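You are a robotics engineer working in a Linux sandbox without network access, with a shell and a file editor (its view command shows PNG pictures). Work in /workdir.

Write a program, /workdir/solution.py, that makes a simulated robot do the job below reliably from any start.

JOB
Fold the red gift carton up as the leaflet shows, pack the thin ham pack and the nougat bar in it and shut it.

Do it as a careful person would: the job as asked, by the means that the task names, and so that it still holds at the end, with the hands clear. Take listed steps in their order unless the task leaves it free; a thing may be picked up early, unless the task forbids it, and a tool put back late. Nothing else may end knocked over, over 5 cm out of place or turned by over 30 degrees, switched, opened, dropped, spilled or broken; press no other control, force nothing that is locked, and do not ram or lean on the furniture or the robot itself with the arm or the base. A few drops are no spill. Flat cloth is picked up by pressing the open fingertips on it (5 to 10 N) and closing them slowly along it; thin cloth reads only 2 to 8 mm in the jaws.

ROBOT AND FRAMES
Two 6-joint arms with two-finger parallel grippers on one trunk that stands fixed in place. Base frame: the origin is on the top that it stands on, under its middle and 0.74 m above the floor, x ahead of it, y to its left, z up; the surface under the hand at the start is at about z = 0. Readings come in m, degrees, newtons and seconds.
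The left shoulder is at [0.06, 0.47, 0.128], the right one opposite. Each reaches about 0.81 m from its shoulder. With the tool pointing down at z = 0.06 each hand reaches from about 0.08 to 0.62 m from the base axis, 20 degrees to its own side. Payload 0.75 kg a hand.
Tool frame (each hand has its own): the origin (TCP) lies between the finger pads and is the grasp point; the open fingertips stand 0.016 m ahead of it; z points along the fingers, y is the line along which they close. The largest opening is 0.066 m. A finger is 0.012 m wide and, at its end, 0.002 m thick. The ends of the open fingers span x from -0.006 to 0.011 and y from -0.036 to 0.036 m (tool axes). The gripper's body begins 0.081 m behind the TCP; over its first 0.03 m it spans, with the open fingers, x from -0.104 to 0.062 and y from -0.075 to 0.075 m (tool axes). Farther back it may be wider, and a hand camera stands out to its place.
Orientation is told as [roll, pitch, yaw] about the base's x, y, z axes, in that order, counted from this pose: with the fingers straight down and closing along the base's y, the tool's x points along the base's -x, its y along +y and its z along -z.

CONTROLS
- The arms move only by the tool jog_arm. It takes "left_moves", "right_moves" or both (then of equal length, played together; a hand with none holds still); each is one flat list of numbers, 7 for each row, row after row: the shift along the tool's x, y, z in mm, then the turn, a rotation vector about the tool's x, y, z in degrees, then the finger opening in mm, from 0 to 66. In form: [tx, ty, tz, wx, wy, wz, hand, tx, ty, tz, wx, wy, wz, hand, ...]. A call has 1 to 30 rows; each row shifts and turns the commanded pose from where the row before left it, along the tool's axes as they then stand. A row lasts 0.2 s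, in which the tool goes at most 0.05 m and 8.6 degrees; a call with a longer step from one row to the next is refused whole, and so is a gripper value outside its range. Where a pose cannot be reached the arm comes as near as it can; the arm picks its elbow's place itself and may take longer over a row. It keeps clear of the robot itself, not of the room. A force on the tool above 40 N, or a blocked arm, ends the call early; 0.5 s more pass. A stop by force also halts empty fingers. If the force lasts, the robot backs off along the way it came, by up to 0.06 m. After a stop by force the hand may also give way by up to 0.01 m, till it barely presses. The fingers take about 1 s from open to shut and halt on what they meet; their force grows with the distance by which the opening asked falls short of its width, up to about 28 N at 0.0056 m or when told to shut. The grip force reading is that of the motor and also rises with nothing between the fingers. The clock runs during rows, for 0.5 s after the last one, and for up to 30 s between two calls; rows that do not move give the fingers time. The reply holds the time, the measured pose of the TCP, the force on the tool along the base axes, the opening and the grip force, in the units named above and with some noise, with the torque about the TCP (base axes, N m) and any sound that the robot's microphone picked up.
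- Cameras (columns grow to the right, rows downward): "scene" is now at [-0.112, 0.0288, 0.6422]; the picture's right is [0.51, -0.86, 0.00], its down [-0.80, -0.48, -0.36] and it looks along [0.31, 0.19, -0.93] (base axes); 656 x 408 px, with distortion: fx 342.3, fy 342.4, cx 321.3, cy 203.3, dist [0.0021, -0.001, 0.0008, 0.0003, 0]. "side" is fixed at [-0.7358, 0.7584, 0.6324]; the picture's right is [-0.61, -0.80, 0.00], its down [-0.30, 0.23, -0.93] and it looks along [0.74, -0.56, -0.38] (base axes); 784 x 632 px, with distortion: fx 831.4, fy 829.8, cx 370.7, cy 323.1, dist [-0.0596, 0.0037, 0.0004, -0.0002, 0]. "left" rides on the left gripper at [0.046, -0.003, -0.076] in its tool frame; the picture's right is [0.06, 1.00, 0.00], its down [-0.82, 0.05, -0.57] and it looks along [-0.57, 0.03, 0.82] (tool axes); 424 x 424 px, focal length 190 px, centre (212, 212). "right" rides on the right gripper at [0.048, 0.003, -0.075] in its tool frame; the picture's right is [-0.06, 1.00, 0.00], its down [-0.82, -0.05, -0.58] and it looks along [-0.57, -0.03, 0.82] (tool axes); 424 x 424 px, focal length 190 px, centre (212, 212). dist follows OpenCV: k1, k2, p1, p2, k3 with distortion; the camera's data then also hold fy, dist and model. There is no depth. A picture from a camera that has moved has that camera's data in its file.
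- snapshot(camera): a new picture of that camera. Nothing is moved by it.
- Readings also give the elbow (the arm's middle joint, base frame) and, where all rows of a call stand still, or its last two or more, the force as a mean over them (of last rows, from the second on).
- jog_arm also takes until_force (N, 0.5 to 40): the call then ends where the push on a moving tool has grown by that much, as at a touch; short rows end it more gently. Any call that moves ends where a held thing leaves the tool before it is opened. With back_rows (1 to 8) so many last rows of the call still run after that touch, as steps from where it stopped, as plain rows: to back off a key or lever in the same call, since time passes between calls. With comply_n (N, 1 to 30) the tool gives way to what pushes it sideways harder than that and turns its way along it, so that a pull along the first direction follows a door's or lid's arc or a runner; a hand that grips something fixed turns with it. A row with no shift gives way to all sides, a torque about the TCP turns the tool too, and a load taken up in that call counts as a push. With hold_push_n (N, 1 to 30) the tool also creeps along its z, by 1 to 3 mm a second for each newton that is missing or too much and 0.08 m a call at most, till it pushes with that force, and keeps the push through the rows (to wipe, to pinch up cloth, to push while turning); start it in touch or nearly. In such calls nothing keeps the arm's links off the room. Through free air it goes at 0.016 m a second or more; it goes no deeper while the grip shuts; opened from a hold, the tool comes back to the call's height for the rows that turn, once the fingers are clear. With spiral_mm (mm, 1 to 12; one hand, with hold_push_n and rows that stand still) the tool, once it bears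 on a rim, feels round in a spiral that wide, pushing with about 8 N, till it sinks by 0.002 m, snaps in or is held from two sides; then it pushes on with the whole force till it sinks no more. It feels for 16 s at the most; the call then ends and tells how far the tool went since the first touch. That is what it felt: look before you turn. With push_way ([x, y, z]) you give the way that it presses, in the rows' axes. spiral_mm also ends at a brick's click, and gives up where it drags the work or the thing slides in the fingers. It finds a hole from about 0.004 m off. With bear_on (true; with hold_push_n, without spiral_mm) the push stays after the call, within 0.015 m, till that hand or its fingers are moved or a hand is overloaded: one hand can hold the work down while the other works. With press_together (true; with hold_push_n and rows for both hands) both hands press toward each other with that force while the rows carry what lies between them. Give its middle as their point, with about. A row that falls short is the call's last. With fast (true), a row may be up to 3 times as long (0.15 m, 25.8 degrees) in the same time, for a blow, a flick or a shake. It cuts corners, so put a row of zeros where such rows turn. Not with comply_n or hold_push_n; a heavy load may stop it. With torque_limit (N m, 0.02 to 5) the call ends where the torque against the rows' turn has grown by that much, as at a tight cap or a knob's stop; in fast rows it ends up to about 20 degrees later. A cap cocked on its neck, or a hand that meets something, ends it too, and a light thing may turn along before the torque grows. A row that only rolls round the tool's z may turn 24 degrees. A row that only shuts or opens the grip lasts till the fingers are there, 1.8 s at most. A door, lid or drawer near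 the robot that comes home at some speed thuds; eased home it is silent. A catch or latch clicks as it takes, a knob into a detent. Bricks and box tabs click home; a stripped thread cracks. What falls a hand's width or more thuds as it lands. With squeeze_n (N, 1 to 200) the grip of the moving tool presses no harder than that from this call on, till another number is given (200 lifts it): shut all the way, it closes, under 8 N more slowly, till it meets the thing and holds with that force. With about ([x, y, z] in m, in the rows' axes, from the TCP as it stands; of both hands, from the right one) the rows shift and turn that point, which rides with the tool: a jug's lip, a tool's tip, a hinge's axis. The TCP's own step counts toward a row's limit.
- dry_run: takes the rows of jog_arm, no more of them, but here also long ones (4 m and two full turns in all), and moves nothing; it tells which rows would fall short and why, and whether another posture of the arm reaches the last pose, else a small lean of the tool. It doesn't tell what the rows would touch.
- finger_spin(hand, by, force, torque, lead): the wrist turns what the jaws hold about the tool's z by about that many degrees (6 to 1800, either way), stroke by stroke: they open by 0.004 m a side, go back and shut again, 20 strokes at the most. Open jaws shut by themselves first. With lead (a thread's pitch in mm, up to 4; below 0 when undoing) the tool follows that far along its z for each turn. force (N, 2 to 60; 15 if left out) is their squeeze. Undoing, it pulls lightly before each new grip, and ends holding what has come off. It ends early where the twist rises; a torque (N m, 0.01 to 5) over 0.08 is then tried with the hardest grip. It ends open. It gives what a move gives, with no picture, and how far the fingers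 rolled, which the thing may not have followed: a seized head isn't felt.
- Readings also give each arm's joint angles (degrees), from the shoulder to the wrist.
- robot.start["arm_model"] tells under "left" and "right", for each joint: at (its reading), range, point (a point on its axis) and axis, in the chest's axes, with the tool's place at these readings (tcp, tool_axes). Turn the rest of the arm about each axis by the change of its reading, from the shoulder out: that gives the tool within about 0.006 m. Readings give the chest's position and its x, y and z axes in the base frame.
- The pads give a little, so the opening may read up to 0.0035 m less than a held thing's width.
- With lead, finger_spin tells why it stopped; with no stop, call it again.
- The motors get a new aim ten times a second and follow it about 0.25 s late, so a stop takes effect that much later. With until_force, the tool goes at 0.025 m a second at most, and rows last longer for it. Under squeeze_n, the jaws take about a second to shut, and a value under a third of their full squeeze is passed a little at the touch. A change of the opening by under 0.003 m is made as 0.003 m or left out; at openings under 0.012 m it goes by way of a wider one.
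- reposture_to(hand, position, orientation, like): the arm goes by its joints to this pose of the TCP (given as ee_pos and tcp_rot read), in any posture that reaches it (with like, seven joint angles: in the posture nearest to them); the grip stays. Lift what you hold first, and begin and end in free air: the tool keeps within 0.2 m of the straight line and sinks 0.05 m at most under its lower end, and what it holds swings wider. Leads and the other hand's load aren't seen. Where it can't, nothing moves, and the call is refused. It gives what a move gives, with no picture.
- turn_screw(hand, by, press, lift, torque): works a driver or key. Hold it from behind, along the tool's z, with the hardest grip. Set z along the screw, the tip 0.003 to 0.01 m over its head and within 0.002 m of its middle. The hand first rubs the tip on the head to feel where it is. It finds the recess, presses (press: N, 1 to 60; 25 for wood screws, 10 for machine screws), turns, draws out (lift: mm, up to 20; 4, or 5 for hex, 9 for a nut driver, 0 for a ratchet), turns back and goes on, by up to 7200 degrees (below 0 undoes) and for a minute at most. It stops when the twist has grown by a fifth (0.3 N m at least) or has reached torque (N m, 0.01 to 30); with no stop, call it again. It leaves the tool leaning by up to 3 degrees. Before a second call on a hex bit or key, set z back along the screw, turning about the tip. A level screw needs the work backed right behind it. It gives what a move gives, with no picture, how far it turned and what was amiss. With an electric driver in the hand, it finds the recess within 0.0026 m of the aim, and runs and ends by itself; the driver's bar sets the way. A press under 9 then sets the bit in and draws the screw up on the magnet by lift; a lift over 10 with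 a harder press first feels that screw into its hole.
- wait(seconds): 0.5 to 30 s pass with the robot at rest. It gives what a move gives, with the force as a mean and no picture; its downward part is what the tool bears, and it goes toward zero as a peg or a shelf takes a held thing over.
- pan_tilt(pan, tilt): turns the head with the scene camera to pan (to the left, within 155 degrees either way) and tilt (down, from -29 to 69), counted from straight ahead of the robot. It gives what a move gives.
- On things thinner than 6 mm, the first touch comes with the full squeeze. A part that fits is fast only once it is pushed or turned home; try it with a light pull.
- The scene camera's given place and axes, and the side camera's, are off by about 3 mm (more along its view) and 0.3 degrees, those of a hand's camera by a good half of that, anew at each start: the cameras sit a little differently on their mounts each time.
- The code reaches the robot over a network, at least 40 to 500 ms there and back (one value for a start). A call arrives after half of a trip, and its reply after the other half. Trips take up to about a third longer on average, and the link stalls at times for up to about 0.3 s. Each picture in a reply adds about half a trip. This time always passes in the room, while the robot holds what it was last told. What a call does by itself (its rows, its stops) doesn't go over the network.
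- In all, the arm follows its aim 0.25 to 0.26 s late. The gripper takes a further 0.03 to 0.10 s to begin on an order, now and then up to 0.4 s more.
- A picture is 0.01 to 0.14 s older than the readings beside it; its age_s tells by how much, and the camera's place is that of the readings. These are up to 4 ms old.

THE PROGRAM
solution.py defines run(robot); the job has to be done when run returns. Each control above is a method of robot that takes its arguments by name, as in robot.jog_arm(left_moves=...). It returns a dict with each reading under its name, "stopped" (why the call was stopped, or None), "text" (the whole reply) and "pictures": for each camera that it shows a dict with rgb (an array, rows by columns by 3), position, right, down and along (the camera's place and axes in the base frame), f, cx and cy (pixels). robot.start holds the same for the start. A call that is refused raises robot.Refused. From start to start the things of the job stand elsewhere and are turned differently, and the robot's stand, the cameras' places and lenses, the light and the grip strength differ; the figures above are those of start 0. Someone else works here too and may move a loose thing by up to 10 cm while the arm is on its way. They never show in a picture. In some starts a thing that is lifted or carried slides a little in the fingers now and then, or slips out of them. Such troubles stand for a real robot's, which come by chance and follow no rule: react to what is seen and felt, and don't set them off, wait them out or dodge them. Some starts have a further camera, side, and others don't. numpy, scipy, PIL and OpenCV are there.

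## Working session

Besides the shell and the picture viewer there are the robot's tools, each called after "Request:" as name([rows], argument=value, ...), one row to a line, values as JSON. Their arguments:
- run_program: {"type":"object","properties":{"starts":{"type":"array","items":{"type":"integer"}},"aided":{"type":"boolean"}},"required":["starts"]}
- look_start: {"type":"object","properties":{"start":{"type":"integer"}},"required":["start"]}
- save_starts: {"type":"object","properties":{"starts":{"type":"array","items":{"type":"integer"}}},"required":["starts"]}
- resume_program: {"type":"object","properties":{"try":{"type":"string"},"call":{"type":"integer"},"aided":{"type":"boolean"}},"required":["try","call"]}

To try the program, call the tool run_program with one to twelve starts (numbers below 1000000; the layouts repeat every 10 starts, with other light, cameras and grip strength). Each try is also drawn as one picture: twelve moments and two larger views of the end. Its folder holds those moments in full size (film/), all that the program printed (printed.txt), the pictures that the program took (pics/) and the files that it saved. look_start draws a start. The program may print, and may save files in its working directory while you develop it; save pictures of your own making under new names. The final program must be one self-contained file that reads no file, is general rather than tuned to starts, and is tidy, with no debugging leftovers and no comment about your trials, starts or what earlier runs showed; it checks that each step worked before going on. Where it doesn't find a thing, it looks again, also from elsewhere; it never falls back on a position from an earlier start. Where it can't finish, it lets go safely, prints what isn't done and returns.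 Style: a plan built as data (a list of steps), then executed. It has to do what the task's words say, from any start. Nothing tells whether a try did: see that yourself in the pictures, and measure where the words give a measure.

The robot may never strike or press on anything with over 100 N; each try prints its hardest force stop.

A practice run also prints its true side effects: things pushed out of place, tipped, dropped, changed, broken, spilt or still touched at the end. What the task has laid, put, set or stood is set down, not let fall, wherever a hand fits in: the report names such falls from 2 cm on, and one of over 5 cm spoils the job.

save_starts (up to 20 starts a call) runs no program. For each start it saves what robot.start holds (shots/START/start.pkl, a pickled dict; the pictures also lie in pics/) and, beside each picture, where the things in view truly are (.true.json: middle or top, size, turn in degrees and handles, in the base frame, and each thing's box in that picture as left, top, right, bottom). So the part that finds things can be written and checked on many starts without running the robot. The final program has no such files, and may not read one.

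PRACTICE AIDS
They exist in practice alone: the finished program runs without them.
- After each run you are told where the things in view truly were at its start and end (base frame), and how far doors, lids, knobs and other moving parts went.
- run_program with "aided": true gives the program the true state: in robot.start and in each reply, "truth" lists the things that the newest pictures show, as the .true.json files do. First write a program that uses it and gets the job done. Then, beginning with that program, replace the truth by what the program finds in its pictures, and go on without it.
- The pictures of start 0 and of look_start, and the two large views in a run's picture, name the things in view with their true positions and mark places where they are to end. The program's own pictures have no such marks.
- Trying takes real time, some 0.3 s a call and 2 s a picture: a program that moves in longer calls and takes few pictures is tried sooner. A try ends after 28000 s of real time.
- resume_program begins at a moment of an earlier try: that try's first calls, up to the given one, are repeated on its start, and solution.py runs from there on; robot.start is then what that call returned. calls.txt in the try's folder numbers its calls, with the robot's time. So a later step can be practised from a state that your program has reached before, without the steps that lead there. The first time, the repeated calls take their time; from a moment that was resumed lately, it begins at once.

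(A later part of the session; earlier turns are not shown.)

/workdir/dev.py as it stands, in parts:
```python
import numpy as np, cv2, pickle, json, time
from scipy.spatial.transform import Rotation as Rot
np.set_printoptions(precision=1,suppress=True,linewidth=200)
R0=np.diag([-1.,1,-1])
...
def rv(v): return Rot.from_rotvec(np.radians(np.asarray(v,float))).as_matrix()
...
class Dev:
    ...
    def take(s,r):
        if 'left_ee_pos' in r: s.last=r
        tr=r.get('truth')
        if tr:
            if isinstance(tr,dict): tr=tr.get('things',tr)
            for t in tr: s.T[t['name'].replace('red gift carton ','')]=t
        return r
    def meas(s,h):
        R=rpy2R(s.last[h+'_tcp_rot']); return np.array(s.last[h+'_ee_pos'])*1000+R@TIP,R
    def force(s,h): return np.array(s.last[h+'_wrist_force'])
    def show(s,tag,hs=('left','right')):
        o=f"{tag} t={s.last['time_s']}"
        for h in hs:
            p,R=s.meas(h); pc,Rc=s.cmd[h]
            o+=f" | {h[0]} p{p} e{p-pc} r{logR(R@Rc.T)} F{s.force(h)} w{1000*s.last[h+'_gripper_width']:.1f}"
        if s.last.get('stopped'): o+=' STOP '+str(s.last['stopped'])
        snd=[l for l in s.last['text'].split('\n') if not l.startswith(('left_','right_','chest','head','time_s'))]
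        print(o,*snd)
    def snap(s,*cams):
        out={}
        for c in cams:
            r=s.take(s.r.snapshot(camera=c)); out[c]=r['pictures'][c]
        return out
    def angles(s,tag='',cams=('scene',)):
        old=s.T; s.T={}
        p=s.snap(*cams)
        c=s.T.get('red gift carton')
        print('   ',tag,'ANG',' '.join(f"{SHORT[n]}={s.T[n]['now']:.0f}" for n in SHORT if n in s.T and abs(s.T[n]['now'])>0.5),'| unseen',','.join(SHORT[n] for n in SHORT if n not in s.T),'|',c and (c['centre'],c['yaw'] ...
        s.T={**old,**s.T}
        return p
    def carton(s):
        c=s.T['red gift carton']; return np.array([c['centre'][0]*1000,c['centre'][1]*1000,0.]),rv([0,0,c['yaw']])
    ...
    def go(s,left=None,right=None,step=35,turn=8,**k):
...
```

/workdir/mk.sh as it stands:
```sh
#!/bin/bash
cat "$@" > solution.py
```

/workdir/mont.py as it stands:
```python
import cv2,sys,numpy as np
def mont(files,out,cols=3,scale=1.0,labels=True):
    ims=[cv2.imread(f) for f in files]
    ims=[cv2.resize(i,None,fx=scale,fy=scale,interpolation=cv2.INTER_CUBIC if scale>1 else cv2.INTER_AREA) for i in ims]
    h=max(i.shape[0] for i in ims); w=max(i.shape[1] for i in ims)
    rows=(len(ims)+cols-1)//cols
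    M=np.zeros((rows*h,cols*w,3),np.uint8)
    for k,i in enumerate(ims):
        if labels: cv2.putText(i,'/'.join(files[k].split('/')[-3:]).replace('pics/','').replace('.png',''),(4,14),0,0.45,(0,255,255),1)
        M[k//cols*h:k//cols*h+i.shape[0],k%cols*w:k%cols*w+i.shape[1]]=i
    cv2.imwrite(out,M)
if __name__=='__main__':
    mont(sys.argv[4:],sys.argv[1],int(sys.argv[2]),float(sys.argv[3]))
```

Request:
run_program(starts=[0], aided=true)

```text
start 0: the program ran to its end; ended at 43 s after 37 calls; force stops 0; side effects: none; picture: runs/003_start0/film.png
truly, at the start (base frame, m): red gift carton middle [0.316, 0.006, 0.002], turned -80.0 degrees; thin ham pack middle [0.217, 0.285, 0.009], turned -9.0 degrees; red gift carton inside top [0.32, 0.006, 0.003], turned -80.0 degrees; nougat bar middle [0.104, -0.055, 0.008], turned 67.0 degrees; red gift carton right outer wall middle [0.336, -0.105, 0.002], turned to -0.0 degrees (shut 90.0, open 0.0); red gift carton right wall top middle [0.341, -0.135, 0.002], turned to -0.0 degrees (shut 90.0, open 0.0); red gift carton right inner wall middle [0.346, -0.163, 0.002], turned to -0.0 degrees (shut 90.0, open 0.0); red gift carton right back ear middle [0.401, -0.082, 0.002], turned to 0.0 degrees (shut 90.0, open 0.0); red gift carton right front ear middle [0.267, -0.106, 0.002], turned to -0.0 degrees (shut 90.0, open 0.0); red gift carton back wall middle [0.385, 0.018, 0.002], turned to -0.0 degrees (shut 90.0, open 0.0); red gift carton front wall middle [0.247, -0.007, 0.002], turned to 0.0 degrees (shut 90.0, open 0.0); gift box leaflet middle [0.626, 0.24, 0.133], turned -75.0 degrees; red gift carton right lid wing middle [0.469, -0.062, 0.002], turned to 0.0 degrees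 (shut 90.0, open 0.0); red gift carton lid middle [0.452, 0.03, 0.002], turned to -0.0 degrees (shut 90.0, open 0.0); red gift carton left inner wall middle [0.286, 0.174, 0.002], turned to -0.0 degrees (shut 90.0, open 0.0); red gift carton left lid wing middle [0.435, 0.122, 0.002], turned to 0.0 degrees (shut 90.0, open 0.0)
truly, at the end (base frame, m): red gift carton middle [0.316, 0.006, 0.002], turned -80.0 degrees; thin ham pack middle [0.217, 0.285, 0.009], turned -9.0 degrees; red gift carton inside top [0.32, 0.006, 0.003], turned -80.0 degrees; nougat bar middle [0.104, -0.055, 0.008], turned 67.0 degrees; red gift carton left inner wall middle [0.286, 0.174, 0.002], turned to -0.0 degrees (shut 90.0, open 0.0); red gift carton right inner wall middle [0.346, -0.163, 0.002], turned to -0.0 degrees (shut 90.0, open 0.0); barrel lid middle [0.31, -0.455, 0.014], turned -90.0 degrees; red gift carton left wall top middle [0.291, 0.146, 0.002], turned to -0.0 degrees (shut 90.0, open 0.0); red gift carton right wall top middle [0.341, -0.135, 0.002], turned to -0.0 degrees (shut 90.0, open 0.0); round nozzle middle [0.215, -0.488, 0.029], turned -90.0 degrees; red gift carton left outer wall middle [0.296, 0.116, 0.002], turned to -0.0 degrees (shut 90.0, open 0.0); red gift carton right front ear middle [0.267, -0.106, 0.002], turned to -0.0 degrees (shut 90.0, open 0.0); red gift carton right outer wall middle [0.336, -0.105, 0.002], turned to -0.0 degrees (shut 90.0, open 0.0); red gift carton left back ear middle [0.365, 0.117, 0.002], turned to 0.0 degrees (shut 90.0, open 0.0); red gift carton left front ear middle [0.231, 0.093, 0.002], turned to -0.0 degrees (shut 90.0, open 0.0); red gift carton left lid wing middle [0.435, 0.122, 0.002], turned to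 0.0 degrees (shut 90.0, open 0.0)
truly, parts that move: red gift carton right outer wall turns from 90 (shut) to 0 (open) degrees: -0 at the start, -0 to -0 on the way, -0 at the end; red gift carton right wall top turns from 90 (shut) to 0 (open) degrees: -0 at the start, -0 to -0 on the way, -0 at the end; red gift carton right inner wall turns from 90 (shut) to 0 (open) degrees: -0 at the start, -0 to -0 on the way, -0 at the end; red gift carton right back ear turns from 90 (shut) to 0 (open) degrees: 0 at the start, 0 to 0 on the way, 0 at the end; red gift carton right front ear turns from 90 (shut) to 0 (open) degrees: -0 at the start, -0 to -0 on the way, -0 at the end; red gift carton back wall turns from 90 (shut) to 0 (open) degrees: -0 at the start, -0 to -0 on the way, -0 at the end; red gift carton front wall turns from 90 (shut) to 0 (open) degrees: 0 at the start, 0 to 0 on the way, 0 at the end; red gift carton right lid wing turns from 90 (shut) to 0 (open) degrees: 0 at the start, 0 to 0 on the way, 0 at the end
] r[ 0.3  0.5 -0.2] F[ 0.1 -0.3  1.1] w66.1 left joints allow a turn about the tool's z of: [230.0, -110.0]
zero t=6.4 | l p[280.2 121.3 146.5] e[ 0.2  1.3 -3.5] r[ 0.3  0.5 -0.2] F[-0.7  0.3  1. ] w66.1 left joints allow a turn about the tool's z of: [230.0, -110.0]
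dict_keys([])
go t=7.4 | l p[278.6 105.5 142.5] e[-1.4  5.5 -7.5] r[ 1.1  0.6 -0. ] F[-2.3  3.3 -2.3] w19.8 left joints allow a turn about the tool's z of: [230.0, -110.0]
go t=9.2 | l p[275.   33.1 110.9] e[-5.   3.1 -9.1] r[ 1.4  0.2 -0.5] F[-3.2  5.2 -0.8] w0.0 left joints allow a turn about the tool's z of: [230.0, -110.0]
go t=11.2 | l p[325.7   2.8 101.2] e[ -4.3   2.8 -18.8] r[ 2.1  1.2 -0.2] F[ 3.1 -3.8 -0.1] w0.0 left joints allow a turn about the tool's z of: [220.0, -120.0]
go t=13.5 | l p[302.7   3.8  93.2] e[ 2.7  3.8 -6.8] r[0.8 0.2 0.9] F[0.4 0.2 1. ] w0.0 left joints allow a turn about the tool's z of: [180.0, -170.0]
go t=16.1 | l p[297.6  30.5  85.2] e[ -2.4   0.5 -14.8] r[ 1.6  1.2 -0. ] F[ 3.3 -3.4 -0.3] w0.0 left joints allow a turn about the tool's z of: [100.0, -240.0]
go t=18.7 | l p[330.   65.1  72.1] e[-0.   5.1 -7.9] r[1.1 0.5 0.1] F[-2.7  5.2 -0.8] w0.0 left joints allow a turn about the tool's z of: [170.0, -170.0]
go t=20.5 | l p[300.   65.3  53.7] e[ 0.   5.3 -6.3] r[ 1.   0.6 -0. ] F[-2.5  4.1 -0.7] w0.0 left joints allow a turn about the tool's z of: [170.0, -170.0]
go t=25.4 | r p[ 274.8 -105.9  140.8] e[-5.2 -5.9 -9.2] r[-1.2  0.8  0.1] F[-2.2 -3.8 -2.1] w0.0 right joints allow a turn about the tool's z of: [110.0, -230.0]
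go t=27.2 | r p[274.2 -31.  111.7] e[-5.8 -1.  -8.3] r[-1.4  0.3  0.5] F[-4.1 -5.  -1.1] w0.0 right joints allow a turn about the tool's z of: [110.0, -230.0]
go t=29.1 | r p[328.3  -1.2 100.4] e[ -1.7  -1.2 -19.6] r[-2.2  1.6  0.1] F[ 4.3  4.5 -0.6] w0.0 right joints allow a turn about the tool's z of: [120.0, -220.0]
go t=31.6 | r p[303.4  -3.3  94.6] e[ 3.4 -3.3 -5.4] r[-0.5  0.3 -0.8] F[1.1 1.4 2.2] w0.0 right joints allow a turn about the tool's z of: [170.0, -180.0]
go t=34.1 | r p[295.3 -29.7  85.7] e[ -4.7   0.3 -14.3] r[-1.9  1.1  0.3] F[2.5 3.8 0.1] w0.0 right joints allow a turn about the tool's z of: [240.0, -100.0]
go t=36.7 | r p[328.3 -65.9  70.9] e[-1.7 -5.9 -9.1] r[-0.8  0.9 -0. ] F[-2.7 -3.4 -0.7] w0.0 right joints allow a turn about the tool's z of: [170.0, -170.0]
go t=38.4 | r p[298.8 -64.2  51.7] e[-1.2 -4.2 -8.3] r[-1.2  0.6 -0.1] F[-3.4 -5.8 -0.5] w0.0 right joints allow a turn about the tool's z of: [170.0, -170.0]
```

```bash
cd /workdir; ls runs/003_start0; head -c 600 runs/003_start0/printed.txt; python3 mont.py v/a.png 4 1 $(ls runs/003_start0/pics/0*_left.png | tail -n +2) $(ls runs/003_start0/pics/0*_right.png | tail -1)
```

```text
calls.txt
data.pkl
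film
film.png
pics
printed.txt
solution.py
<class 'list'> [{'name': 'red gift carton', 'centre': [0.316, 0.006, 0.002], 'size': [0.171, 0.087, 0.003], 'yaw': -80.0, 'tilt': 0, 'foot_top_z': [0.0, 0.003]}, {'name': 'thin ham pack', 'centre': [0.217, 0.285, 0.009], 'size': [0.11, 0.038, 0.017], 'yaw': -9.0, 'tilt': 0, 'foot_top_z': [0.0, 0.017]}, {'name': 'r
repo t=1.8 | l p[407.3 333.2 219.2] e[-0.3 -0.2  0. ] r[-0.1  0.1  0. ] F[ 0.  -0.4 -0.7] w66.1 | r p[ 300.1 -297.6  224.6] e[ 0.1  2.4 -5.4] r[-0.7  1.   0.1] F[2.2 1.7 2. ] w66.1
repo t=3.5 | l p[280.5 121.  147.1] e[ 0.5  1.  -2.9] r[ 0.2  0.4 -0.3] F[1.5 0.  1.9] w66.1 | r p[ 299
```

View /workdir/v/a.png

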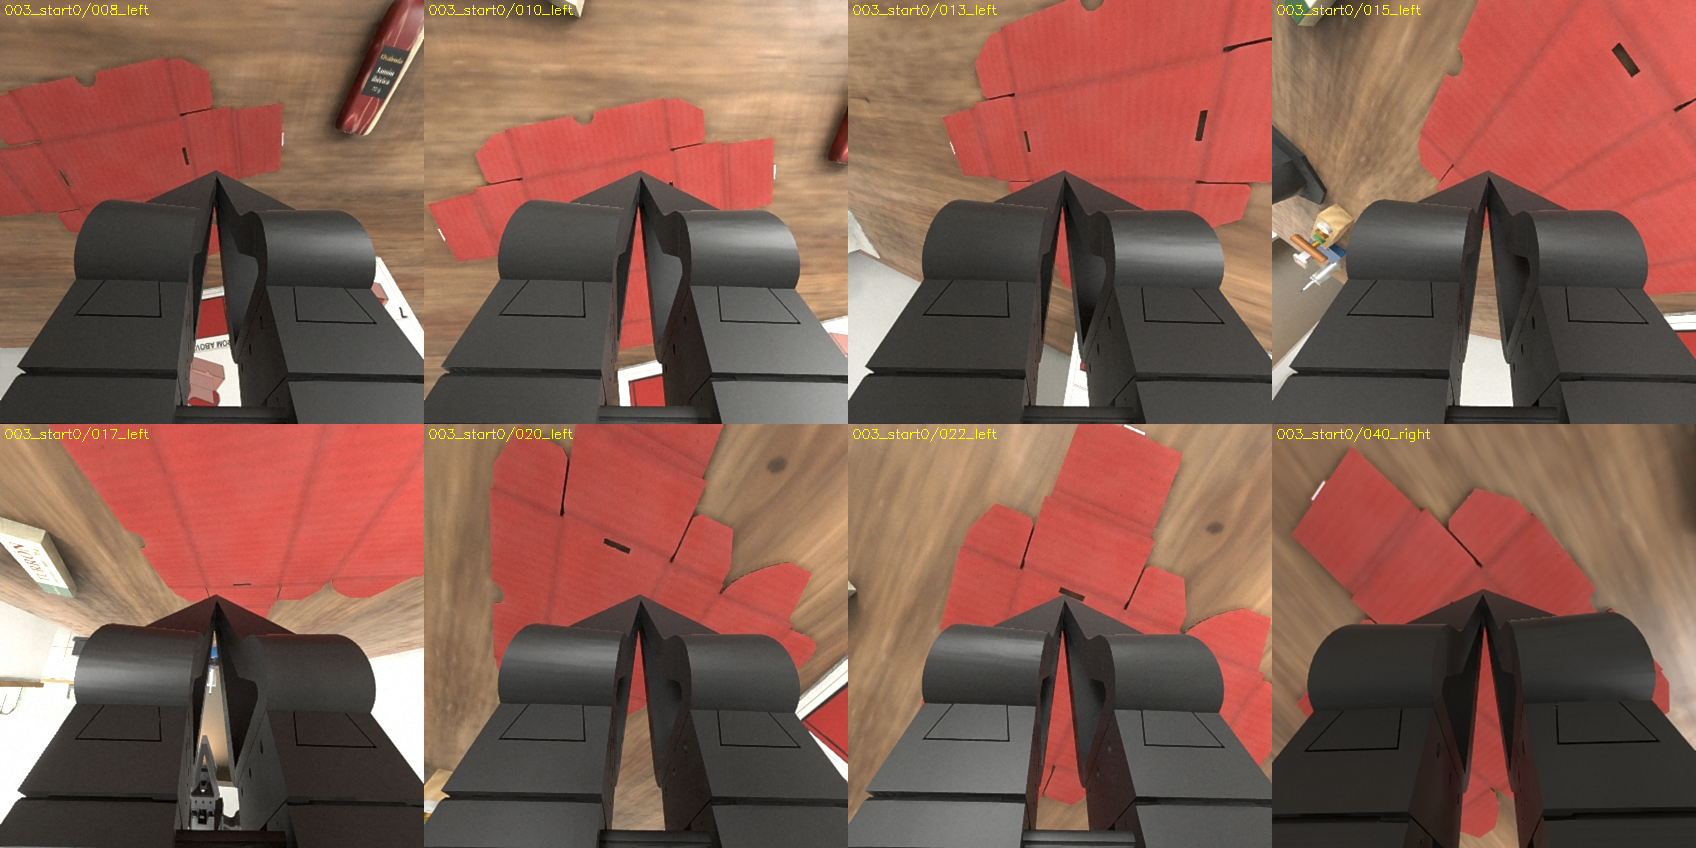

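```bash
cd /workdir; cat > vis0.py <<'E'
import numpy as np, cv2, pickle, json
def project(cam,P):
    d=np.asarray(P,float)-cam['position']*1000
    z=d@cam['along']; x=d@cam['right']/z; y=d@cam['down']/z
    if 'dist' in cam:
        k1,k2,p1,p2,k3=cam['dist']; r=x*x+y*y; g=1+r*(k1+r*(k2+r*k3))
        x,y=x*g+2*p1*x*y+p2*(r+2*x*x),y*g+p1*(r+2*y*y)+2*p2*x*y
    return np.stack([cam['cx']+cam['f']*x,cam['cy']+cam.get('fy',cam['f'])*y],-1)
def rect(cam,c,yaw,res=0.5,z=3,xr=(-220,220),yr=(-120,250)):
    X,Y=np.meshgrid(np.arange(xr[0],xr[1],res),np.arange(yr[1],yr[0],-res)); a=np.radians(yaw)
    P=np.stack([c[0]+X*np.cos(a)-Y*np.sin(a),c[1]+X*np.sin(a)+Y*np.cos(a),0*X+z],-1)
    uv=project(cam,P).astype(np.float32)
    return cv2.remap(cam['rgb'],uv[...,0],uv[...,1],cv2.INTER_CUBIC)
E
python3 - <<'E'
from vis0 import *
ims=[]
for s in range(20):
    st=pickle.load(open(f'shots/{s}/start.pkl','rb'))
    t=[t for t in json.load(open(f'shots/{s}/pics/000_scene.true.json'))['things'] if t['name']=='red gift carton'][0]
    ims.append(rect(st['pictures']['scene'],np.array(t['centre'])*1000,t['yaw']).astype(np.float32))
def red(i): return np.clip((np.log(i[...,0]+5)-np.log(i[...,1]+5)-0.4)*2,0,1).astype(np.float32)
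ref=np.mean([red(i) for i in ims],0)
for it in range(2):
    al=[]
    for i in ims:
        W=np.eye(2,3,dtype=np.float32); _,W=cv2.findTransformECC(ref,red(i),W,cv2.MOTION_AFFINE,(3,50,1e-5),None,9)
        if it: print(np.round(W.ravel(),3), np.round((W@[440,500,1]-[440,500])/2,1))
        al.append(cv2.warpAffine(i,W,i.shape[1::-1],flags=cv2.INTER_LINEAR|cv2.WARP_INVERSE_MAP))
    ref=np.mean([red(i) for i in al],0)
M=np.median(al,0); M=np.clip(M*1.4,0,255).astype(np.uint8)
M=cv2.resize(M,None,fx=1.5,fy=1.5)
for x in range(-200,220,20):
    cv2.line(M,((x+220)*3,0),((x+220)*3,1110),(255,255,255) if x%100==0 else (120,160,160),1); cv2.putText(M,str(x),((x+220)*3+2,12),0,0.4,(255,255,0))
for y in range(-100,250,20):
    cv2.line(M,(0,(250-y)*3),(1320,(250-y)*3),(255,255,255) if y%100==0 else (120,160,160),1); cv2.putText(M,str(y),(2,(250-y)*3-2),0,0.4,(255,255,0))
cv2.imwrite('v/a.png',M[...,::-1])
E
```

```text
[ 1.0060e+00  5.0000e-03 -1.4016e+01 -2.0000e-03  1.0070e+00 -5.1160e+00] [-4.4 -1.3]
[ 1.0070e+00  1.0000e-03 -1.3255e+01 -2.0000e-03  1.0000e+00  6.8690e+00] [-4.7  3.2]
[ 9.8900e-01 -7.0000e-03  1.2556e+01  1.1000e-02  9.9000e-01  3.4850e+00] [2.1 1.6]
[ 9.9800e-01  3.0000e-03 -1.9350e+00 -4.0000e-03  9.9500e-01  1.0395e+01] [-0.5  3.2]
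[ 9.900e-01 -1.000e-03 -1.042e+00  0.000e+00  9.860e-01 -3.900e-01] [-3.  -3.7]
[ 9.8700e-01  6.0000e-03 -1.9700e-01  1.2000e-02  9.8900e-01  1.2891e+01] [-1.5  6.2]
[ 1.000e+00 -8.000e-03  8.601e+00 -3.000e-03  9.890e-01  8.198e+00] [2.5 0.9]
[ 1.000e+00  5.000e-03 -2.271e+00 -2.000e-03  9.960e-01  3.308e+00] [0.2 0.3]
[ 1.003  0.006 -2.433 -0.006  1.003 -5.008] [ 1.  -3.2]
[ 9.960e-01 -1.000e-03  6.621e+00  5.000e-03  9.950e-01 -1.336e+00] [ 2.2 -0.9]
[ 1.005e+00  1.000e-03  5.607e+00  2.000e-03  1.002e+00 -5.492e+00] [ 4.2 -1.9]
[ 1.003  0.01  -6.086 -0.008  1.     4.469] [-0.   0.5]
[ 9.980e-01 -8.000e-03  8.430e-01  9.000e-03  1.000e+00 -8.499e+00] [-2.1 -2.2]
[ 0.999  0.005  2.655 -0.004  0.997 -3.185] [ 2.3 -3.1]
[ 1.009e+00  3.000e-03 -6.061e+00  1.000e-03  1.008e+00  9.619e+00] [-0.3  7. ]
[ 1.0070e+00  4.0000e-03  1.1933e+01  3.0000e-03  1.0050e+00 -7.8070e+00] [ 8.3 -2.1]
[ 9.970e-01 -1.000e-03  2.484e+00 -4.000e-03  9.880e-01  1.851e+00] [ 0.4 -3. ]
[ 9.9700e-01  1.3000e-02 -1.6435e+01 -1.0000e-02  9.9300e-01  1.7028e+01] [-5.8  4.6]
[ 9.950e-01  7.000e-03 -5.565e+00 -4.000e-03  9.980e-01  2.802e+00] [-2. -0.]
[ 1.002e+00  2.000e-03  5.446e+00  0.000e+00  1.004e+00 -2.068e+00] [ 3.6 -0. ]
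```

View /workdir/v/a.png

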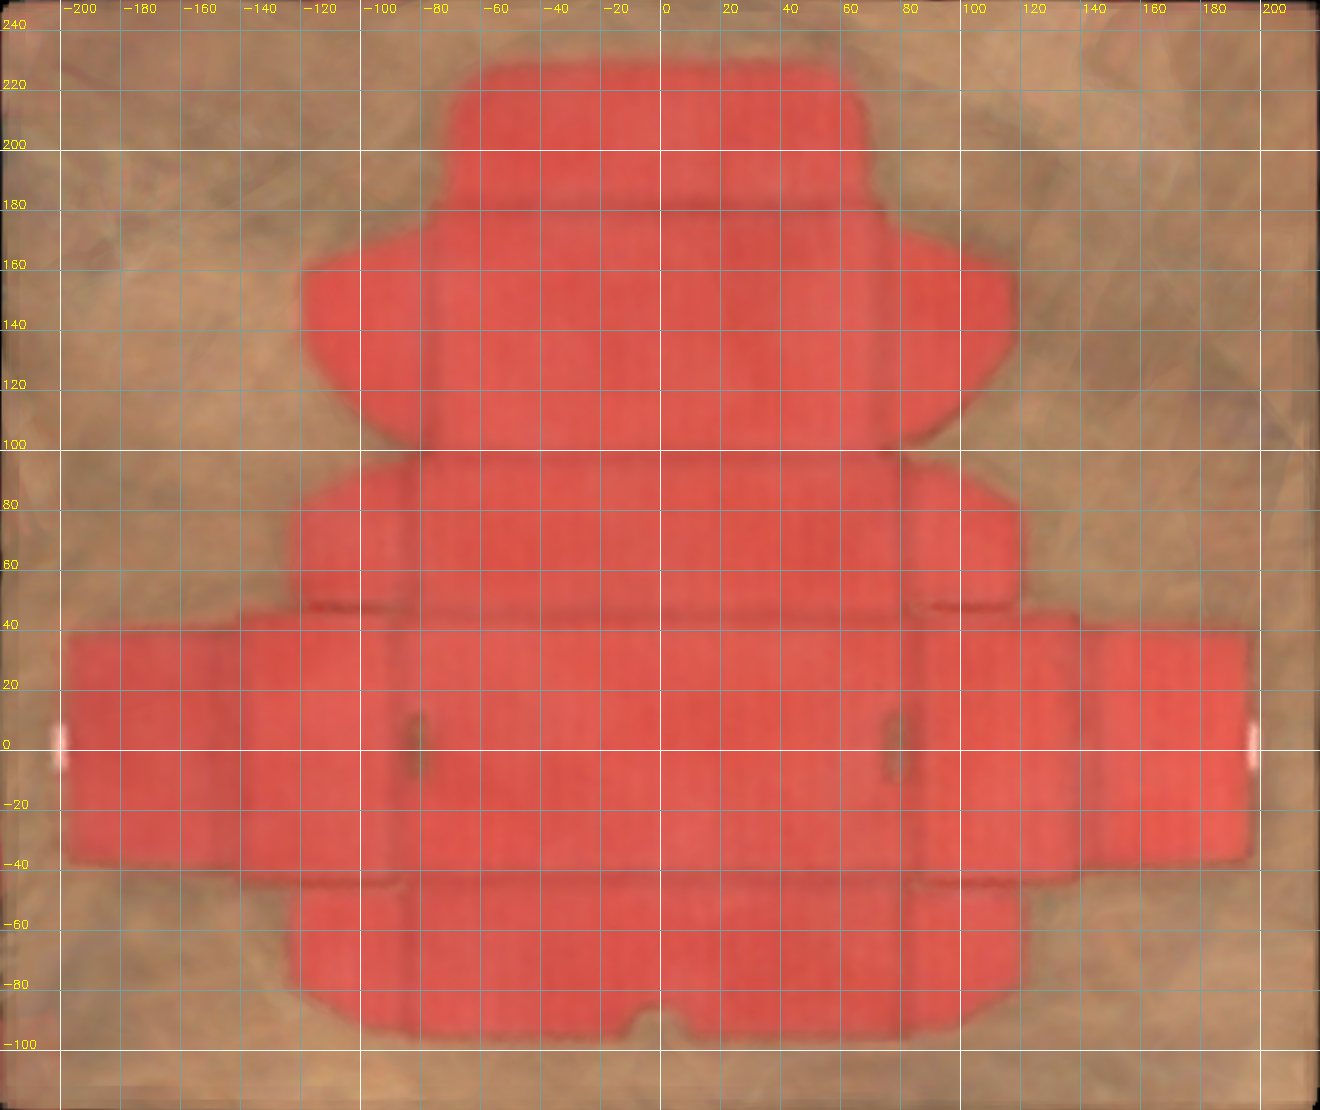

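```bash
cd /workdir; cat >> vis0.py <<'E'
from scipy.spatial.transform import Rotation as Rot
from scipy.optimize import least_squares
from scipy.ndimage import map_coordinates
HALF=[(10,-96.3),(82,-96.3),(98,-94),(122,-80),(122.5,-52),(118,-47),None,(124,-45),(139,-45),None,(141,-41),(146,-41),(197,-38),(197,-10),None,(197,10),(197,38),(146,41),(141,41),None,(139,45),(124,45),None,(118,47),(122.5,52),(122,80),(98,94),(86,96),None,(85,101),(100,113),(112,128),(118,140),(118,160),(76,174),None,(70,183),(69,210),(63,223),(55,227),(0,227)]
def outline(step=4):
    P=[];N=[]
    for a,b in zip(HALF,HALF[1:]):
        if a is None or b is None: continue
        a=np.array(a,float);b=np.array(b,float);L=np.linalg.norm(b-a);n=max(1,int(L/step));t=(b-a)/L
        for i in range(n):
            p=a+(b-a)*(i+.5)/n
            for s in (1,-1): P.append([s*p[0],p[1],3.]);N.append([s*t[1],-t[0],0])
    return np.array(P),np.array(N)
def redness(rgb):
    f=cv2.GaussianBlur(rgb.astype(np.float32),(0,0),0.7)
    return (f[...,0]-f[...,1])/(f[...,0]+f[...,1]+10)
def moved(cam,x,pivot):
    D=Rot.from_rotvec(np.radians(x[3:])).as_matrix(); c=dict(cam)
    c['position']=(D@(cam['position']*1000-pivot)+pivot+x[:3])/1000
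    for k in ('right','down','along'): c[k]=D@cam[k]
    return c
def fitcam(cam,c,Rc,pivot,x0=None,ranges=(25,15,8,4,3,3)):
    P,N=outline(); P=P@Rc.T+c; N=N@Rc.T; r=redness(cam['rgb']); x=np.zeros(6) if x0 is None else x0
    H,W=r.shape
    for rg in ranges:
        cm=moved(cam,x,pivot); uv=project(cm,P); T=np.cross([0,0,1],N)
        t=project(cm,P+T)-uv; n=np.stack([t[:,1],-t[:,0]],1); n/=np.linalg.norm(n,axis=1)[:,None]; n*=np.sign(np.sum(n*(project(cm,P+N)-uv),1))[:,None]
        s=np.arange(-rg-3,rg+3.1,0.5); Q=uv[:,None]+n[:,None]*s[None,:,None]
        v=map_coordinates(r,[Q[...,1],Q[...,0]],order=1,cval=np.nan)
        a,b=v[:,:-8],v[:,8:]; g=np.where((a>0.3)&(b>0.06)&(b<0.3),a-b,0); g=np.nan_to_num(g)
        k=(g*np.exp(-(s[4:-4]/rg/1.5)**2)).argmax(1); ok=(g[np.arange(len(k)),k]>0.12)&((P-cm['position']*1000)@cm['along']>20)
        q=[]
        for i in np.where(ok)[0]:
            w=v[i,k[i]:k[i]+9]; f=np.clip((w-w[-1])/(w[0]-w[-1]),0,1); q.append(uv[i]+n[i]*(s[k[i]]+(f.sum()-.5)*.5))
        q=np.array(q)
        fun=lambda x: np.r_[np.sum((project(moved(cam,x,pivot),P[ok])-q)*n[ok],1),x[:3]/20,x[3:]/6]
        x=least_squares(fun,x,loss='cauchy',f_scale=max(0.7,rg/5)).x
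    return x,np.median(np.abs(fun(x))),ok.sum(),project(moved(cam,x,pivot),P),ok,q
E
python3 - <<'E'
from vis0 import *
from dev import *
data,T=pickle.load(open('runs/003_start0/data.pkl','rb'))
yaw=np.degrees(np.arctan2(*(np.array(T['right inner wall']['centre'])-T['left inner wall']['centre'])[[1,0]])); print(yaw)
c=np.array([316,5.6,0]); Rc=rv([0,0,yaw]); ims=[]
for h,cam,(p,R),q,o in data[:-1]:
    x,e,n,uv,ok,qq=fitcam(cam,c,Rc,p)
    print(h,p,np.array(q),'dp',x[:3],'dr',x[3:],'tool',R.T@x[3:],round(e,2),n, 'cam in tool',R.T@(cam['position']*1000-p))
    im=cv2.resize(cam['rgb'],None,fx=1.5,fy=1.5)
    for u,k in zip(uv,ok):
        if abs(u).max()<1000: cv2.circle(im,tuple(int(a) for a in (u+.5)*1.5),1,(0,255,0) if k else (0,0,255),-1)
    ims.append(im[:380])
cv2.imwrite('v/a.png',np.vstack([np.hstack([ims[0],ims[5]]),np.hstack([ims[9],ims[12]])])[...,::-1])
E
```

```text
-79.90475304390169
left [278.6 105.5 142.5] [59.1 14.6  0.  84.1  0.  82.6 59. ] dp [-2.   6.6  3.4] dr [ 0.8  2.2 -2.6] tool [-0.8  2.1  2.6] 0.09 143 cam in tool [ 46.7  -3.  -91.7]
left [275.   33.1 110.9] [58.4 34.7  0.  59.5 12.3 95.1 58.2] dp [1.5 6.7 6.7] dr [-0.4  2.8 -3.1] tool [-0.4  2.8  3.1] 0.12 168 cam in tool [ 46.3  -3.4 -92.3]
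left [325.7   2.8 101.2] [54.8 24.5  0.  80.2 16.5 58.  48.2] dp [1.4 7.4 3.3] dr [ 0.1  1.6 -2.8] tool [-0.2  2.6  1.9] 0.1 110 cam in tool [ 46.6  -2.9 -91.8]
left [302.7   3.8  93.2] [54.7 25.2  0.  81.1 22.1 61.   5. ] dp [2.2 8.1 5.2] dr [-0.1  1.9 -3. ] tool [1.7 2.4 2. ] 0.12 58 cam in tool [ 46.6  -3.2 -91.8]
left [297.6  30.5  85.2] [ 51.7  13.9   0.  106.2  42.1  36.3 -67.4] dp [1.7 9.8 2.5] dr [-0.9  0.7 -2.2] tool [ 1.9 -0.9  1.3] 0.12 116 cam in tool [ 46.3  -3.  -91.8]
left [330.   65.1  72.1] [56.4 29.6  0.  74.2 -0.2 77.5 -3.6] dp [-0.9  7.9  4.4] dr [ 0.9  2.7 -2.6] tool [1.8 2.2 2.6] 0.42 138 cam in tool [ 46.1  -2.7 -91.9]
left [300.   65.3  53.7] [ 59.4  44.2   0.   54.7  -0.2 102.2  -0.6] dp [0.6 7.  7.2] dr [ 0.3  3.7 -2.3] tool [2.1 2.1 3.3] 0.44 138 cam in tool [ 45.9  -3.1 -91.8]
right [ 274.8 -105.9  140.8] [59.4 14.3  0.  84.8  0.1 82.4 59.3] dp [4.1 1.  2.2] dr [ 1.   1.5 -1.3] tool [-1.   1.6  1.3] 0.13 113 cam in tool [ 46.3   4.2 -91.6]
right [274.2 -31.  111.7] [58.6 35.1  0.  58.5 12.3 95.6 58.5] dp [2.4 1.5 0.5] dr [ 0.6  0.4 -1.2] tool [-0.9  0.4  1. ] 0.13 116 cam in tool [ 47.8   4.  -93.1]
right [328.3  -1.2 100.4] [54.6 25.3  0.  79.1 16.8 58.7 48.1] dp [ 2.5 -0.9  2.2] dr [ 0.9  0.6 -1.4] tool [-1.   0.   1.5] 0.09 83 cam in tool [ 46.8   3.6 -91.9]
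right [303.4  -3.3  94.6] [54.6 25.1  0.  80.9 22.4 61.1  4.8] dp [2.7 4.  2.9] dr [ 0.5  0.7 -1.1] tool [-0.6 -0.2  1.2] 0.1 83 cam in tool [ 47.    3.3 -92.2]
right [295.3 -29.7  85.7] [ 52.1  13.8   0.  106.1  41.5  36.5 -66.9] dp [ 3.7 -1.8  5.8] dr [ 0.8  1.3 -0.9] tool [-0.5 -0.8  1.5] 0.15 113 cam in tool [ 46.8   2.6 -91.6]
right [328.3 -65.9  70.9] [56.3 29.4  0.  74.9  0.3 77.  -3.8] dp [0.5 3.4 0.9] dr [ 1.   0.5 -1.4] tool [-1.  -0.7  1.4] 0.15 113 cam in tool [ 46.8   2.8 -92.6]
right [298.8 -64.2  51.7] [ 59.6  44.5   0.   54.5  -0.2 102.2  -0.4] dp [ 0.5  4.  -0.5] dr [ 0.7  0.5 -1.4] tool [-1.2 -0.4  1. ] 0.19 132 cam in tool [ 47.2   2.5 -92.8]
```

View /workdir/v/a.png

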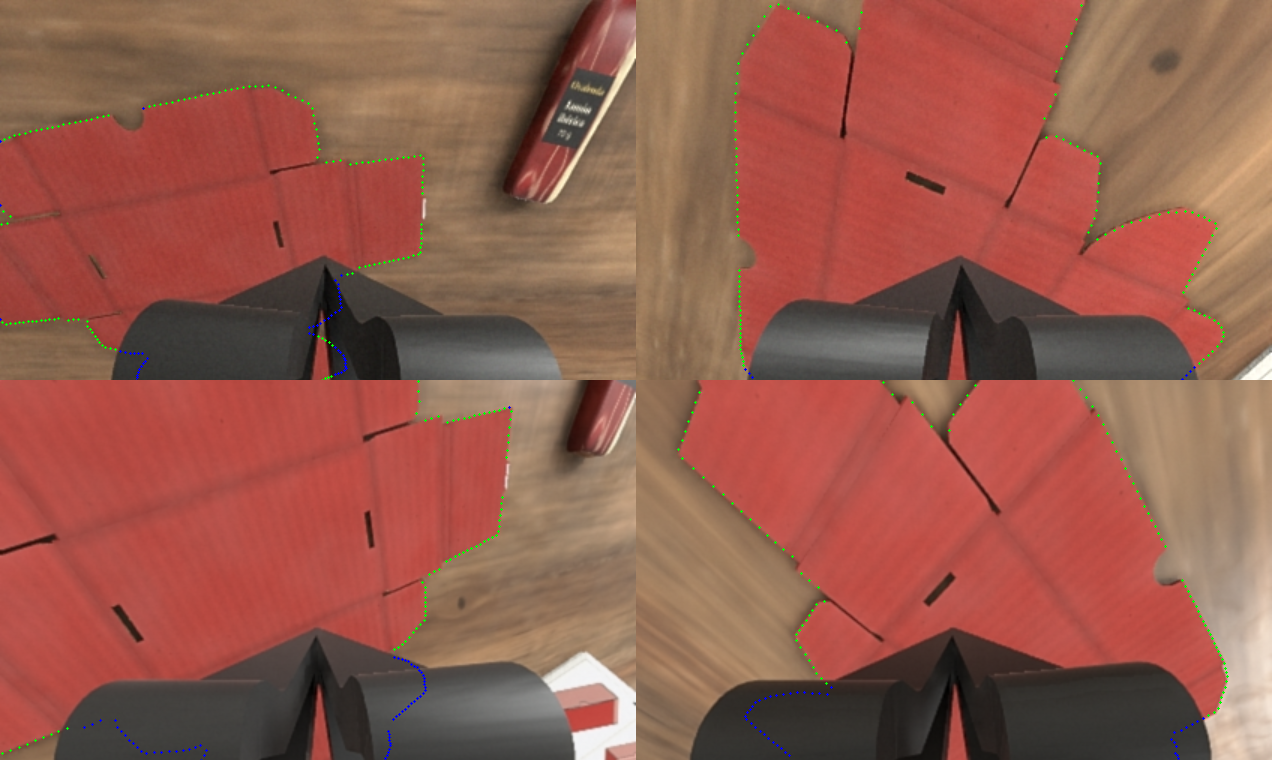

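```bash
cd /workdir
python3 - <<'E'
s=open('/workdir/dev.py').read()
s=s.replace("""'chest','head','time_s'))]""","""'chest','head','time_s')) and 'joints allow' not in l]""")
s=s.replace("import numpy as np, cv2, pickle, json, time\n","import numpy as np, cv2, pickle, json, time, builtins\n_LOG=open('log.txt','w')\ndef print(*a,**k): builtins.print(*a,file=_LOG,flush=True)\n" )
s+='''
def tool(az,tilt,roll=0):
    "fingers lean by tilt toward azimuth az; roll 0: camera side (+x) underneath/behind"
    return rv([0,0,az])@rv([0,-tilt,0])@R0@rv([0,0,roll])
class Car(Dev):
    "targets in the carton frame, true poses"
    DP={'left':np.array([1,7.5,4.5]),'right':np.array([2,2,2.])}
    DR={'left':rv([.3,2.3,-2.7]),'right':rv([.8,.7,-1.3])}
    def __init__(s,robot):
        super().__init__(robot); s.off={h:np.array([0,0,8.]) for h in s.cmd}; s.tg={}
        if 'red gift carton' not in s.T: s.snap('scene')
        s.c,s.Rc=s.carton()
    def sync(s): s.c,s.Rc=s.carton()
    def w(s,h,p,R): return s.c+s.Rc@np.asarray(p,float)-s.DP[h],s.DR[h].T@s.Rc@R
    def at(s,h):
        p,R=s.meas(h); return s.Rc.T@(p+s.DP[h]-s.c)
    def mv(s,left=None,right=None,fix=0,mask=(1,1,1),tag=None,**k):
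        A={}
        for h,way in (('left',left),('right',right)):
            if way:
                A[h]=[]
                for w in way:
                    R=w[1] if len(w)>1 and w[1] is not None else s.tg[h][1]; p=s.tg[h][0] if w[0] is None else np.array(w[0],float); s.tg[h]=(p,R)
                    pw,Rw=s.w(h,p,R); A[h].append((pw+s.off[h],Rw,*w[2:]))
        r=s.go(**A,**k)
        for i in range(fix):
            B={}
            for h in A:
                e=s.Rc@((s.tg[h][0]-s.at(h))*mask)
                if np.linalg.norm(e)>1.2:
                    s.off[h]=s.off[h]+e; B[h]=[(s.cmd[h][0]+e,)]
            if not B: break
            s.go(**B)
        if tag: s.rep(tag,list(A))
        return r
    def rep(s,tag,hs=('left','right')):
        o=f"{tag} t={s.last['time_s']}"
        for h in hs: o+=f" | {h[0]} tg{s.tg[h][0]} at{s.at(h)} off{s.Rc.T@s.off[h]} F{s.Rc.T@s.force(h)} w{1000*s.last[h+'_gripper_width']:.1f}"
        if s.last.get('stopped'): o+=' STOP '+str(s.last['stopped'])
        print(o,*[l for l in s.last['text'].split('\\n') if not l.startswith(('left_','right_','chest','head','time_s')) and 'joints allow' not in l])
'''
open('/workdir/dev.py','w').write(s)
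E
cat > e2.py <<'E'
def run(robot):
    d=Car(robot); d.take(robot.pan_tilt(pan=0,tilt=58))
    L=tool(0,30); R=tool(180,45)
    d.mv(left=[([-40,0,120],L,0)],right=[([215,0,120],R,0)])
    d.mv(left=[([-40,0,20],)],right=[([215,0,20],)],fix=3,tag='above')
    for z in (12,8,5,2,-1,-4,-7):
        d.mv(left=[([-40,0,z],)],right=[([215,0,z],)],tag='down')
    d.mv(left=[([-40,0,-12],)],right=[([215,0,-4],)],tag='down')
    for x in (208,202,197,192,187):
        d.mv(right=[([x,0,-4],)],tag='in')
    d.angles('pushed',('scene','right'))
    for x,z in ((186,0),(185,5),(183,10),(180,15),(175,20),(165,25),(150,25)):
        d.mv(right=[([x,0,z],)],tag='up'); d.angles()
    d.snap('side')
E
./mk.sh dev.py e2.py
```

```text
(no output)
```

Request:
run_program(starts=[0], aided=true)

```text
start 0: the program ran to its end; ended at 33 s after 36 calls; force stops 1, the hardest at 40 N; side effects: none; picture: runs/004_start0/film.png
truly, at the start (base frame, m): red gift carton middle [0.316, 0.006, 0.002], turned -80.0 degrees; thin ham pack middle [0.217, 0.285, 0.009], turned -9.0 degrees; red gift carton inside top [0.32, 0.006, 0.003], turned -80.0 degrees; nougat bar middle [0.104, -0.055, 0.008], turned 67.0 degrees; red gift carton right outer wall middle [0.336, -0.105, 0.002], turned to -0.0 degrees (shut 90.0, open 0.0); red gift carton right wall top middle [0.341, -0.135, 0.002], turned to -0.0 degrees (shut 90.0, open 0.0); red gift carton right inner wall middle [0.346, -0.163, 0.002], turned to -0.0 degrees (shut 90.0, open 0.0); red gift carton right back ear middle [0.401, -0.082, 0.002], turned to 0.0 degrees (shut 90.0, open 0.0); red gift carton right front ear middle [0.267, -0.106, 0.002], turned to -0.0 degrees (shut 90.0, open 0.0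); red gift carton back wall middle [0.385, 0.018, 0.002], turned to -0.0 degrees (shut 90.0, open 0.0); red gift carton front wall middle [0.247, -0.007, 0.002], turned to 0.0 degrees (shut 90.0, open 0.0); gift box leaflet middle [0.626, 0.24, 0.133], turned -75.0 degrees; red gift carton right lid wing middle [0.469, -0.062, 0.002], turned to 0.0 degrees (shut 90.0, open 0.0); red gift carton lid middle [0.452, 0.03, 0.002], turned to -0.0 degrees (shut 90.0, open 0.0); red gift carton left inner wall middle [0.286, 0.174, 0.002], turned to -0.0 degrees (shut 90.0, open 0.0); red gift carton left lid wing middle [0.435, 0.122, 0.002], turned to 0.0 degrees (shut 90.0, open 0.0)
truly, at the end (base frame, m): red gift carton middle [0.321, -0.003, 0.002], turned -80.0 degrees; thin ham pack middle [0.217, 0.285, 0.009], turned -9.0 degrees; red gift carton inside top [0.325, -0.002, 0.003], turned -80.0 degrees; nougat bar middle [0.104, -0.055, 0.008], turned 67.0 degrees; red gift carton right inner wall middle [0.351, -0.171, 0.002], turned to -0.0 degrees (shut 90.0, open 0.0); red gift carton right wall top middle [0.346, -0.143, 0.002], turned to -0.0 degrees (shut 90.0, open 0.0); red gift carton left outer wall middle [0.301, 0.108, 0.002], turned to 0.1 degrees (shut 90.0, open 0.0); red gift carton right outer wall middle [0.341, -0.113, 0.002], turned to 0.0 degrees (shut 90.0, open 0.0); red gift carton back wall middle [0.39, 0.01, 0.002], turned to 0.0 degrees (shut 90.0, open 0.0); red gift carton front wall middle [0.253, -0.015, 0.002], turned to 0.2 degrees (shut 90.0, open 0.0); red gift carton left back ear middle [0.371, 0.109, 0.002], turned to 0.0 degrees (shut 90.0, open 0.0); red gift carton left front ear middle [0.236, 0.085, 0.002], turned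 to 0.0 degrees (shut 90.0, open 0.0); red gift carton left wall top middle [0.296, 0.138, 0.002], turned to -0.0 degrees (shut 90.0, open 0.0); red gift carton right front ear middle [0.272, -0.114, 0.002], turned to -0.0 degrees (shut 90.0, open 0.0); red gift carton right back ear middle [0.406, -0.09, 0.002], turned to 0.5 degrees (shut 90.0, open 0.0); red gift carton left inner wall middle [0.291, 0.166, 0.002], turned to -0.0 degrees (shut 90.0, open 0.0)
truly, parts that move: red gift carton right outer wall turns from 90 (shut) to 0 (open) degrees: -0 at the start, -0 to 0.6 on the way, 0 at the end; red gift carton right wall top turns from 90 (shut) to 0 (open) degrees: -0 at the start, -0 to -0 on the way, -0 at the end; red gift carton right inner wall turns from 90 (shut) to 0 (open) degrees: -0 at the start, -0 to -0 on the way, -0 at the end; red gift carton right back ear turns from 90 (shut) to 0 (open) degrees: 0 at the start, 0 to 0.5 on the way, 0.5 at the end; red gift carton right front ear turns from 90 (shut) to 0 (open) degrees: -0 at the start, -0 to -0 on the way, -0 at the end; red gift carton back wall turns from 90 (shut) to 0 (open) degrees: -0 at the start, -0 to 0.1 on the way, 0 at the end; red gift carton front wall turns from 90 (shut) to 0 (open) degrees: 0 at the start, 0 to 0.2 on the way, 0.2 at the end; red gift carton right lid wing turns from 90 (shut) to 0 (open) degrees: 0 at the start, 0 to 0 on the way, 0 at the end
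```

```bash
cd /workdir; cat > last.sh <<'E'
#!/bin/bash
ls -d runs/*/ | sort | tail -${1:-1} | head -1
E
chmod +x last.sh; R=$(./last.sh); cat $R/log.txt
```

```text
above t=9.6 | l tg[-40.   0.  20.] at[-41.1   0.8  17.5] off[ 1.1 -5.5 -1.6] F[-0.5  0.4 -0.2] w0.0 | r tg[215.   0.  20.] at[214.6  -1.   19.1] off[ 5.2 -2.5 -4.1] F[-0.2  0.6  1.2] w0.0
down t=10.6 | l tg[-40.   0.  12.] at[-38.8   0.5  15.4] off[ 1.1 -5.5 -1.6] F[ 1.1 -0.2  2.3] w0.0 | r tg[215.   0.  12.] at[214.7  -0.8  13.8] off[ 5.2 -2.5 -4.1] F[-0.3  0.9  2.2] w0.0
down t=11.6 | l tg[-40.   0.   8.] at[-37.4   1.1  14.9] off[ 1.1 -5.5 -1.6] F[-2.7 -0.7  7.7] w0.0 | r tg[215.   0.   8.] at[214.8  -1.1   8.8] off[ 5.2 -2.5 -4.1] F[-0.6 -0.1  1.7] w0.0
down t=12.6 | l tg[-40.   0.   5.] at[-36.1   1.4  14.8] off[ 1.1 -5.5 -1.6] F[-5.1 -1.5 11.3] w0.0 | r tg[215.   0.   5.] at[214.5  -0.7   8.5] off[ 5.2 -2.5 -4.1] F[ 1.4 -2.9  7.6] w0.0
down t=13.5 | l tg[-40.   0.   2.] at[-34.9   1.8  14.8] off[ 1.1 -5.5 -1.6] F[-7.2 -2.7 13.7] w0.0 | r tg[215.   0.   2.] at[214.6  -0.6   8.4] off[ 5.2 -2.5 -4.1] F[ 5.3 -6.9 14.4] w0.0
down t=14.5 | l tg[-40.   0.  -1.] at[-33.7   2.2  14.7] off[ 1.1 -5.5 -1.6] F[-5.4 -0.9 16.9] w0.0 | r tg[215.   0.  -1.] at[214.5  -0.7   8.4] off[ 5.2 -2.5 -4.1] F[ 7.8 -9.9 20.8] w0.0
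down t=15.5 | l tg[-40.   0.  -4.] at[-32.1   2.8  14.8] off[ 1.1 -5.5 -1.6] F[-7.1 -2.4 19.6] w0.0 | r tg[215.   0.  -4.] at[214.5  -0.7   8.5] off[ 5.2 -2.5 -4.1] F[  9.1 -11.8  24. ] w0.0
down t=16.4 | l tg[-40.   0.  -7.] at[-30.8   2.9  14.7] off[ 1.1 -5.5 -1.6] F[-8.  -2.7 20.6] w0.0 | r tg[215.   0.  -7.] at[214.5  -0.7   8.4] off[ 5.2 -2.5 -4.1] F[ 12.5 -15.3  31.7] w0.0
down t=17.4 | l tg[-40.   0. -12.] at[-29.1   3.4  14.8] off[ 1.1 -5.5 -1.6] F[-9.  -3.1 23.9] w0.0 | r tg[215.   0.  -4.] at[214.5  -0.7   8.4] off[ 5.2 -2.5 -4.1] F[  9.5 -12.5  26.2] w0.0
in t=18.3 | r tg[208.   0.  -4.] at[214.4  -0.5   8.4] off[ 5.2 -2.5 -4.1] F[ 14.7 -16.3  28.7] w0.0
in t=19.6 | r tg[202.   0.  -4.] at[213.6   2.3   8.6] off[ 5.2 -2.5 -4.1] F[-1.2  0.6  0.3] w0.0 STOP stopped in row 1 (right hand): the force on the tool passed its limit at 40 N (the readings are from after the stop); the commanded pose is now the measured one stops so far: 1, the hardest at 40 N stopped in row 1 (right hand): the force on the tool passed its limit at 40 N (the readings are from after the stop); the commanded pose is now the measured one
in t=20.5 | r tg[197.   0.  -4.] at[213.6   2.3   8.6] off[ 5.2 -2.5 -4.1] F[ 1.3 -0.4  0.3] w0.0 stops so far: 1, the hardest at 40 N
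in t=21.5 | r tg[192.   0.  -4.] at[212.8   3.    8.6] off[ 5.2 -2.5 -4.1] F[ 5.9 -1.3  4.2] w0.0 stops so far: 1, the hardest at 40 N
in t=22.5 | r tg[187.   0.  -4.] at[206.5   1.8   8.5] off[ 5.2 -2.5 -4.1] F[ 1.8 -1.6  0.3] w0.0 stops so far: 1, the hardest at 40 N
    pushed ANG  | unseen lid,tuck,Lw,Rw | ([0.321, -0.004, 0.002], -80.0, 0)
up t=24.3 | r tg[186.   0.   0.] at[202.5   0.1   9.2] off[ 5.2 -2.5 -4.1] F[ 1.3 -0.5 -0.9] w0.0 stops so far: 1, the hardest at 40 N
     ANG  | unseen lid,tuck,Lw,Rw | ([0.321, -0.003, 0.002], -80.0, 0)
up t=25.7 | r tg[185.   0.   5.] at[200.9  -1.5  12.4] off[ 5.2 -2.5 -4.1] F[ 0.4  0.2 -2.2] w0.0 stops so far: 1, the hardest at 40 N
     ANG  | unseen lid,tuck,Lw,Rw | ([0.321, -0.003, 0.002], -80.0, 0)
up t=27.0 | r tg[183.   0.  10.] at[198.5  -2.6  16.9] off[ 5.2 -2.5 -4.1] F[ 0.2 -0.1 -2.3] w0.0 stops so far: 1, the hardest at 40 N
     ANG  | unseen lid,tuck,Lw,Rw | ([0.321, -0.003, 0.002], -80.0, 0)
up t=28.4 | r tg[180.   0.  15.] at[195.5  -2.6  21.7] off[ 5.2 -2.5 -4.1] F[-0.1 -1.2 -2.7] w0.0 stops so far: 1, the hardest at 40 N
     ANG  | unseen lid,tuck,Lw,Rw | ([0.321, -0.003, 0.002], -80.0, 0)
up t=29.7 | r tg[175.   0.  20.] at[190.9  -1.4  26.2] off[ 5.2 -2.5 -4.1] F[ 0.7 -0.1 -2.8] w0.0 stops so far: 1, the hardest at 40 N
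     ANG  | unseen lid,tuck,Lw,Rw | ([0.321, -0.003, 0.002], -80.0, 0)
up t=31.1 | r tg[165.   0.  25.] at[181.3  -3.8  30.6] off[ 5.2 -2.5 -4.1] F[ 0.  -0.4 -3.1] w0.0 stops so far: 1, the hardest at 40 N
     ANG  | unseen lid,tuck,Lw,Rw | ([0.321, -0.003, 0.002], -80.0, 0)
up t=32.5 | r tg[150.   0.  25.] at[165.9  -2.8  35. ] off[ 5.2 -2.5 -4.1] F[ 0.7 -1.3 -0.5] w0.0 stops so far: 1, the hardest at 40 N
     ANG  | unseen lid,tuck,Lw,Rw | ([0.321, -0.003, 0.002], -80.0, 0)
```

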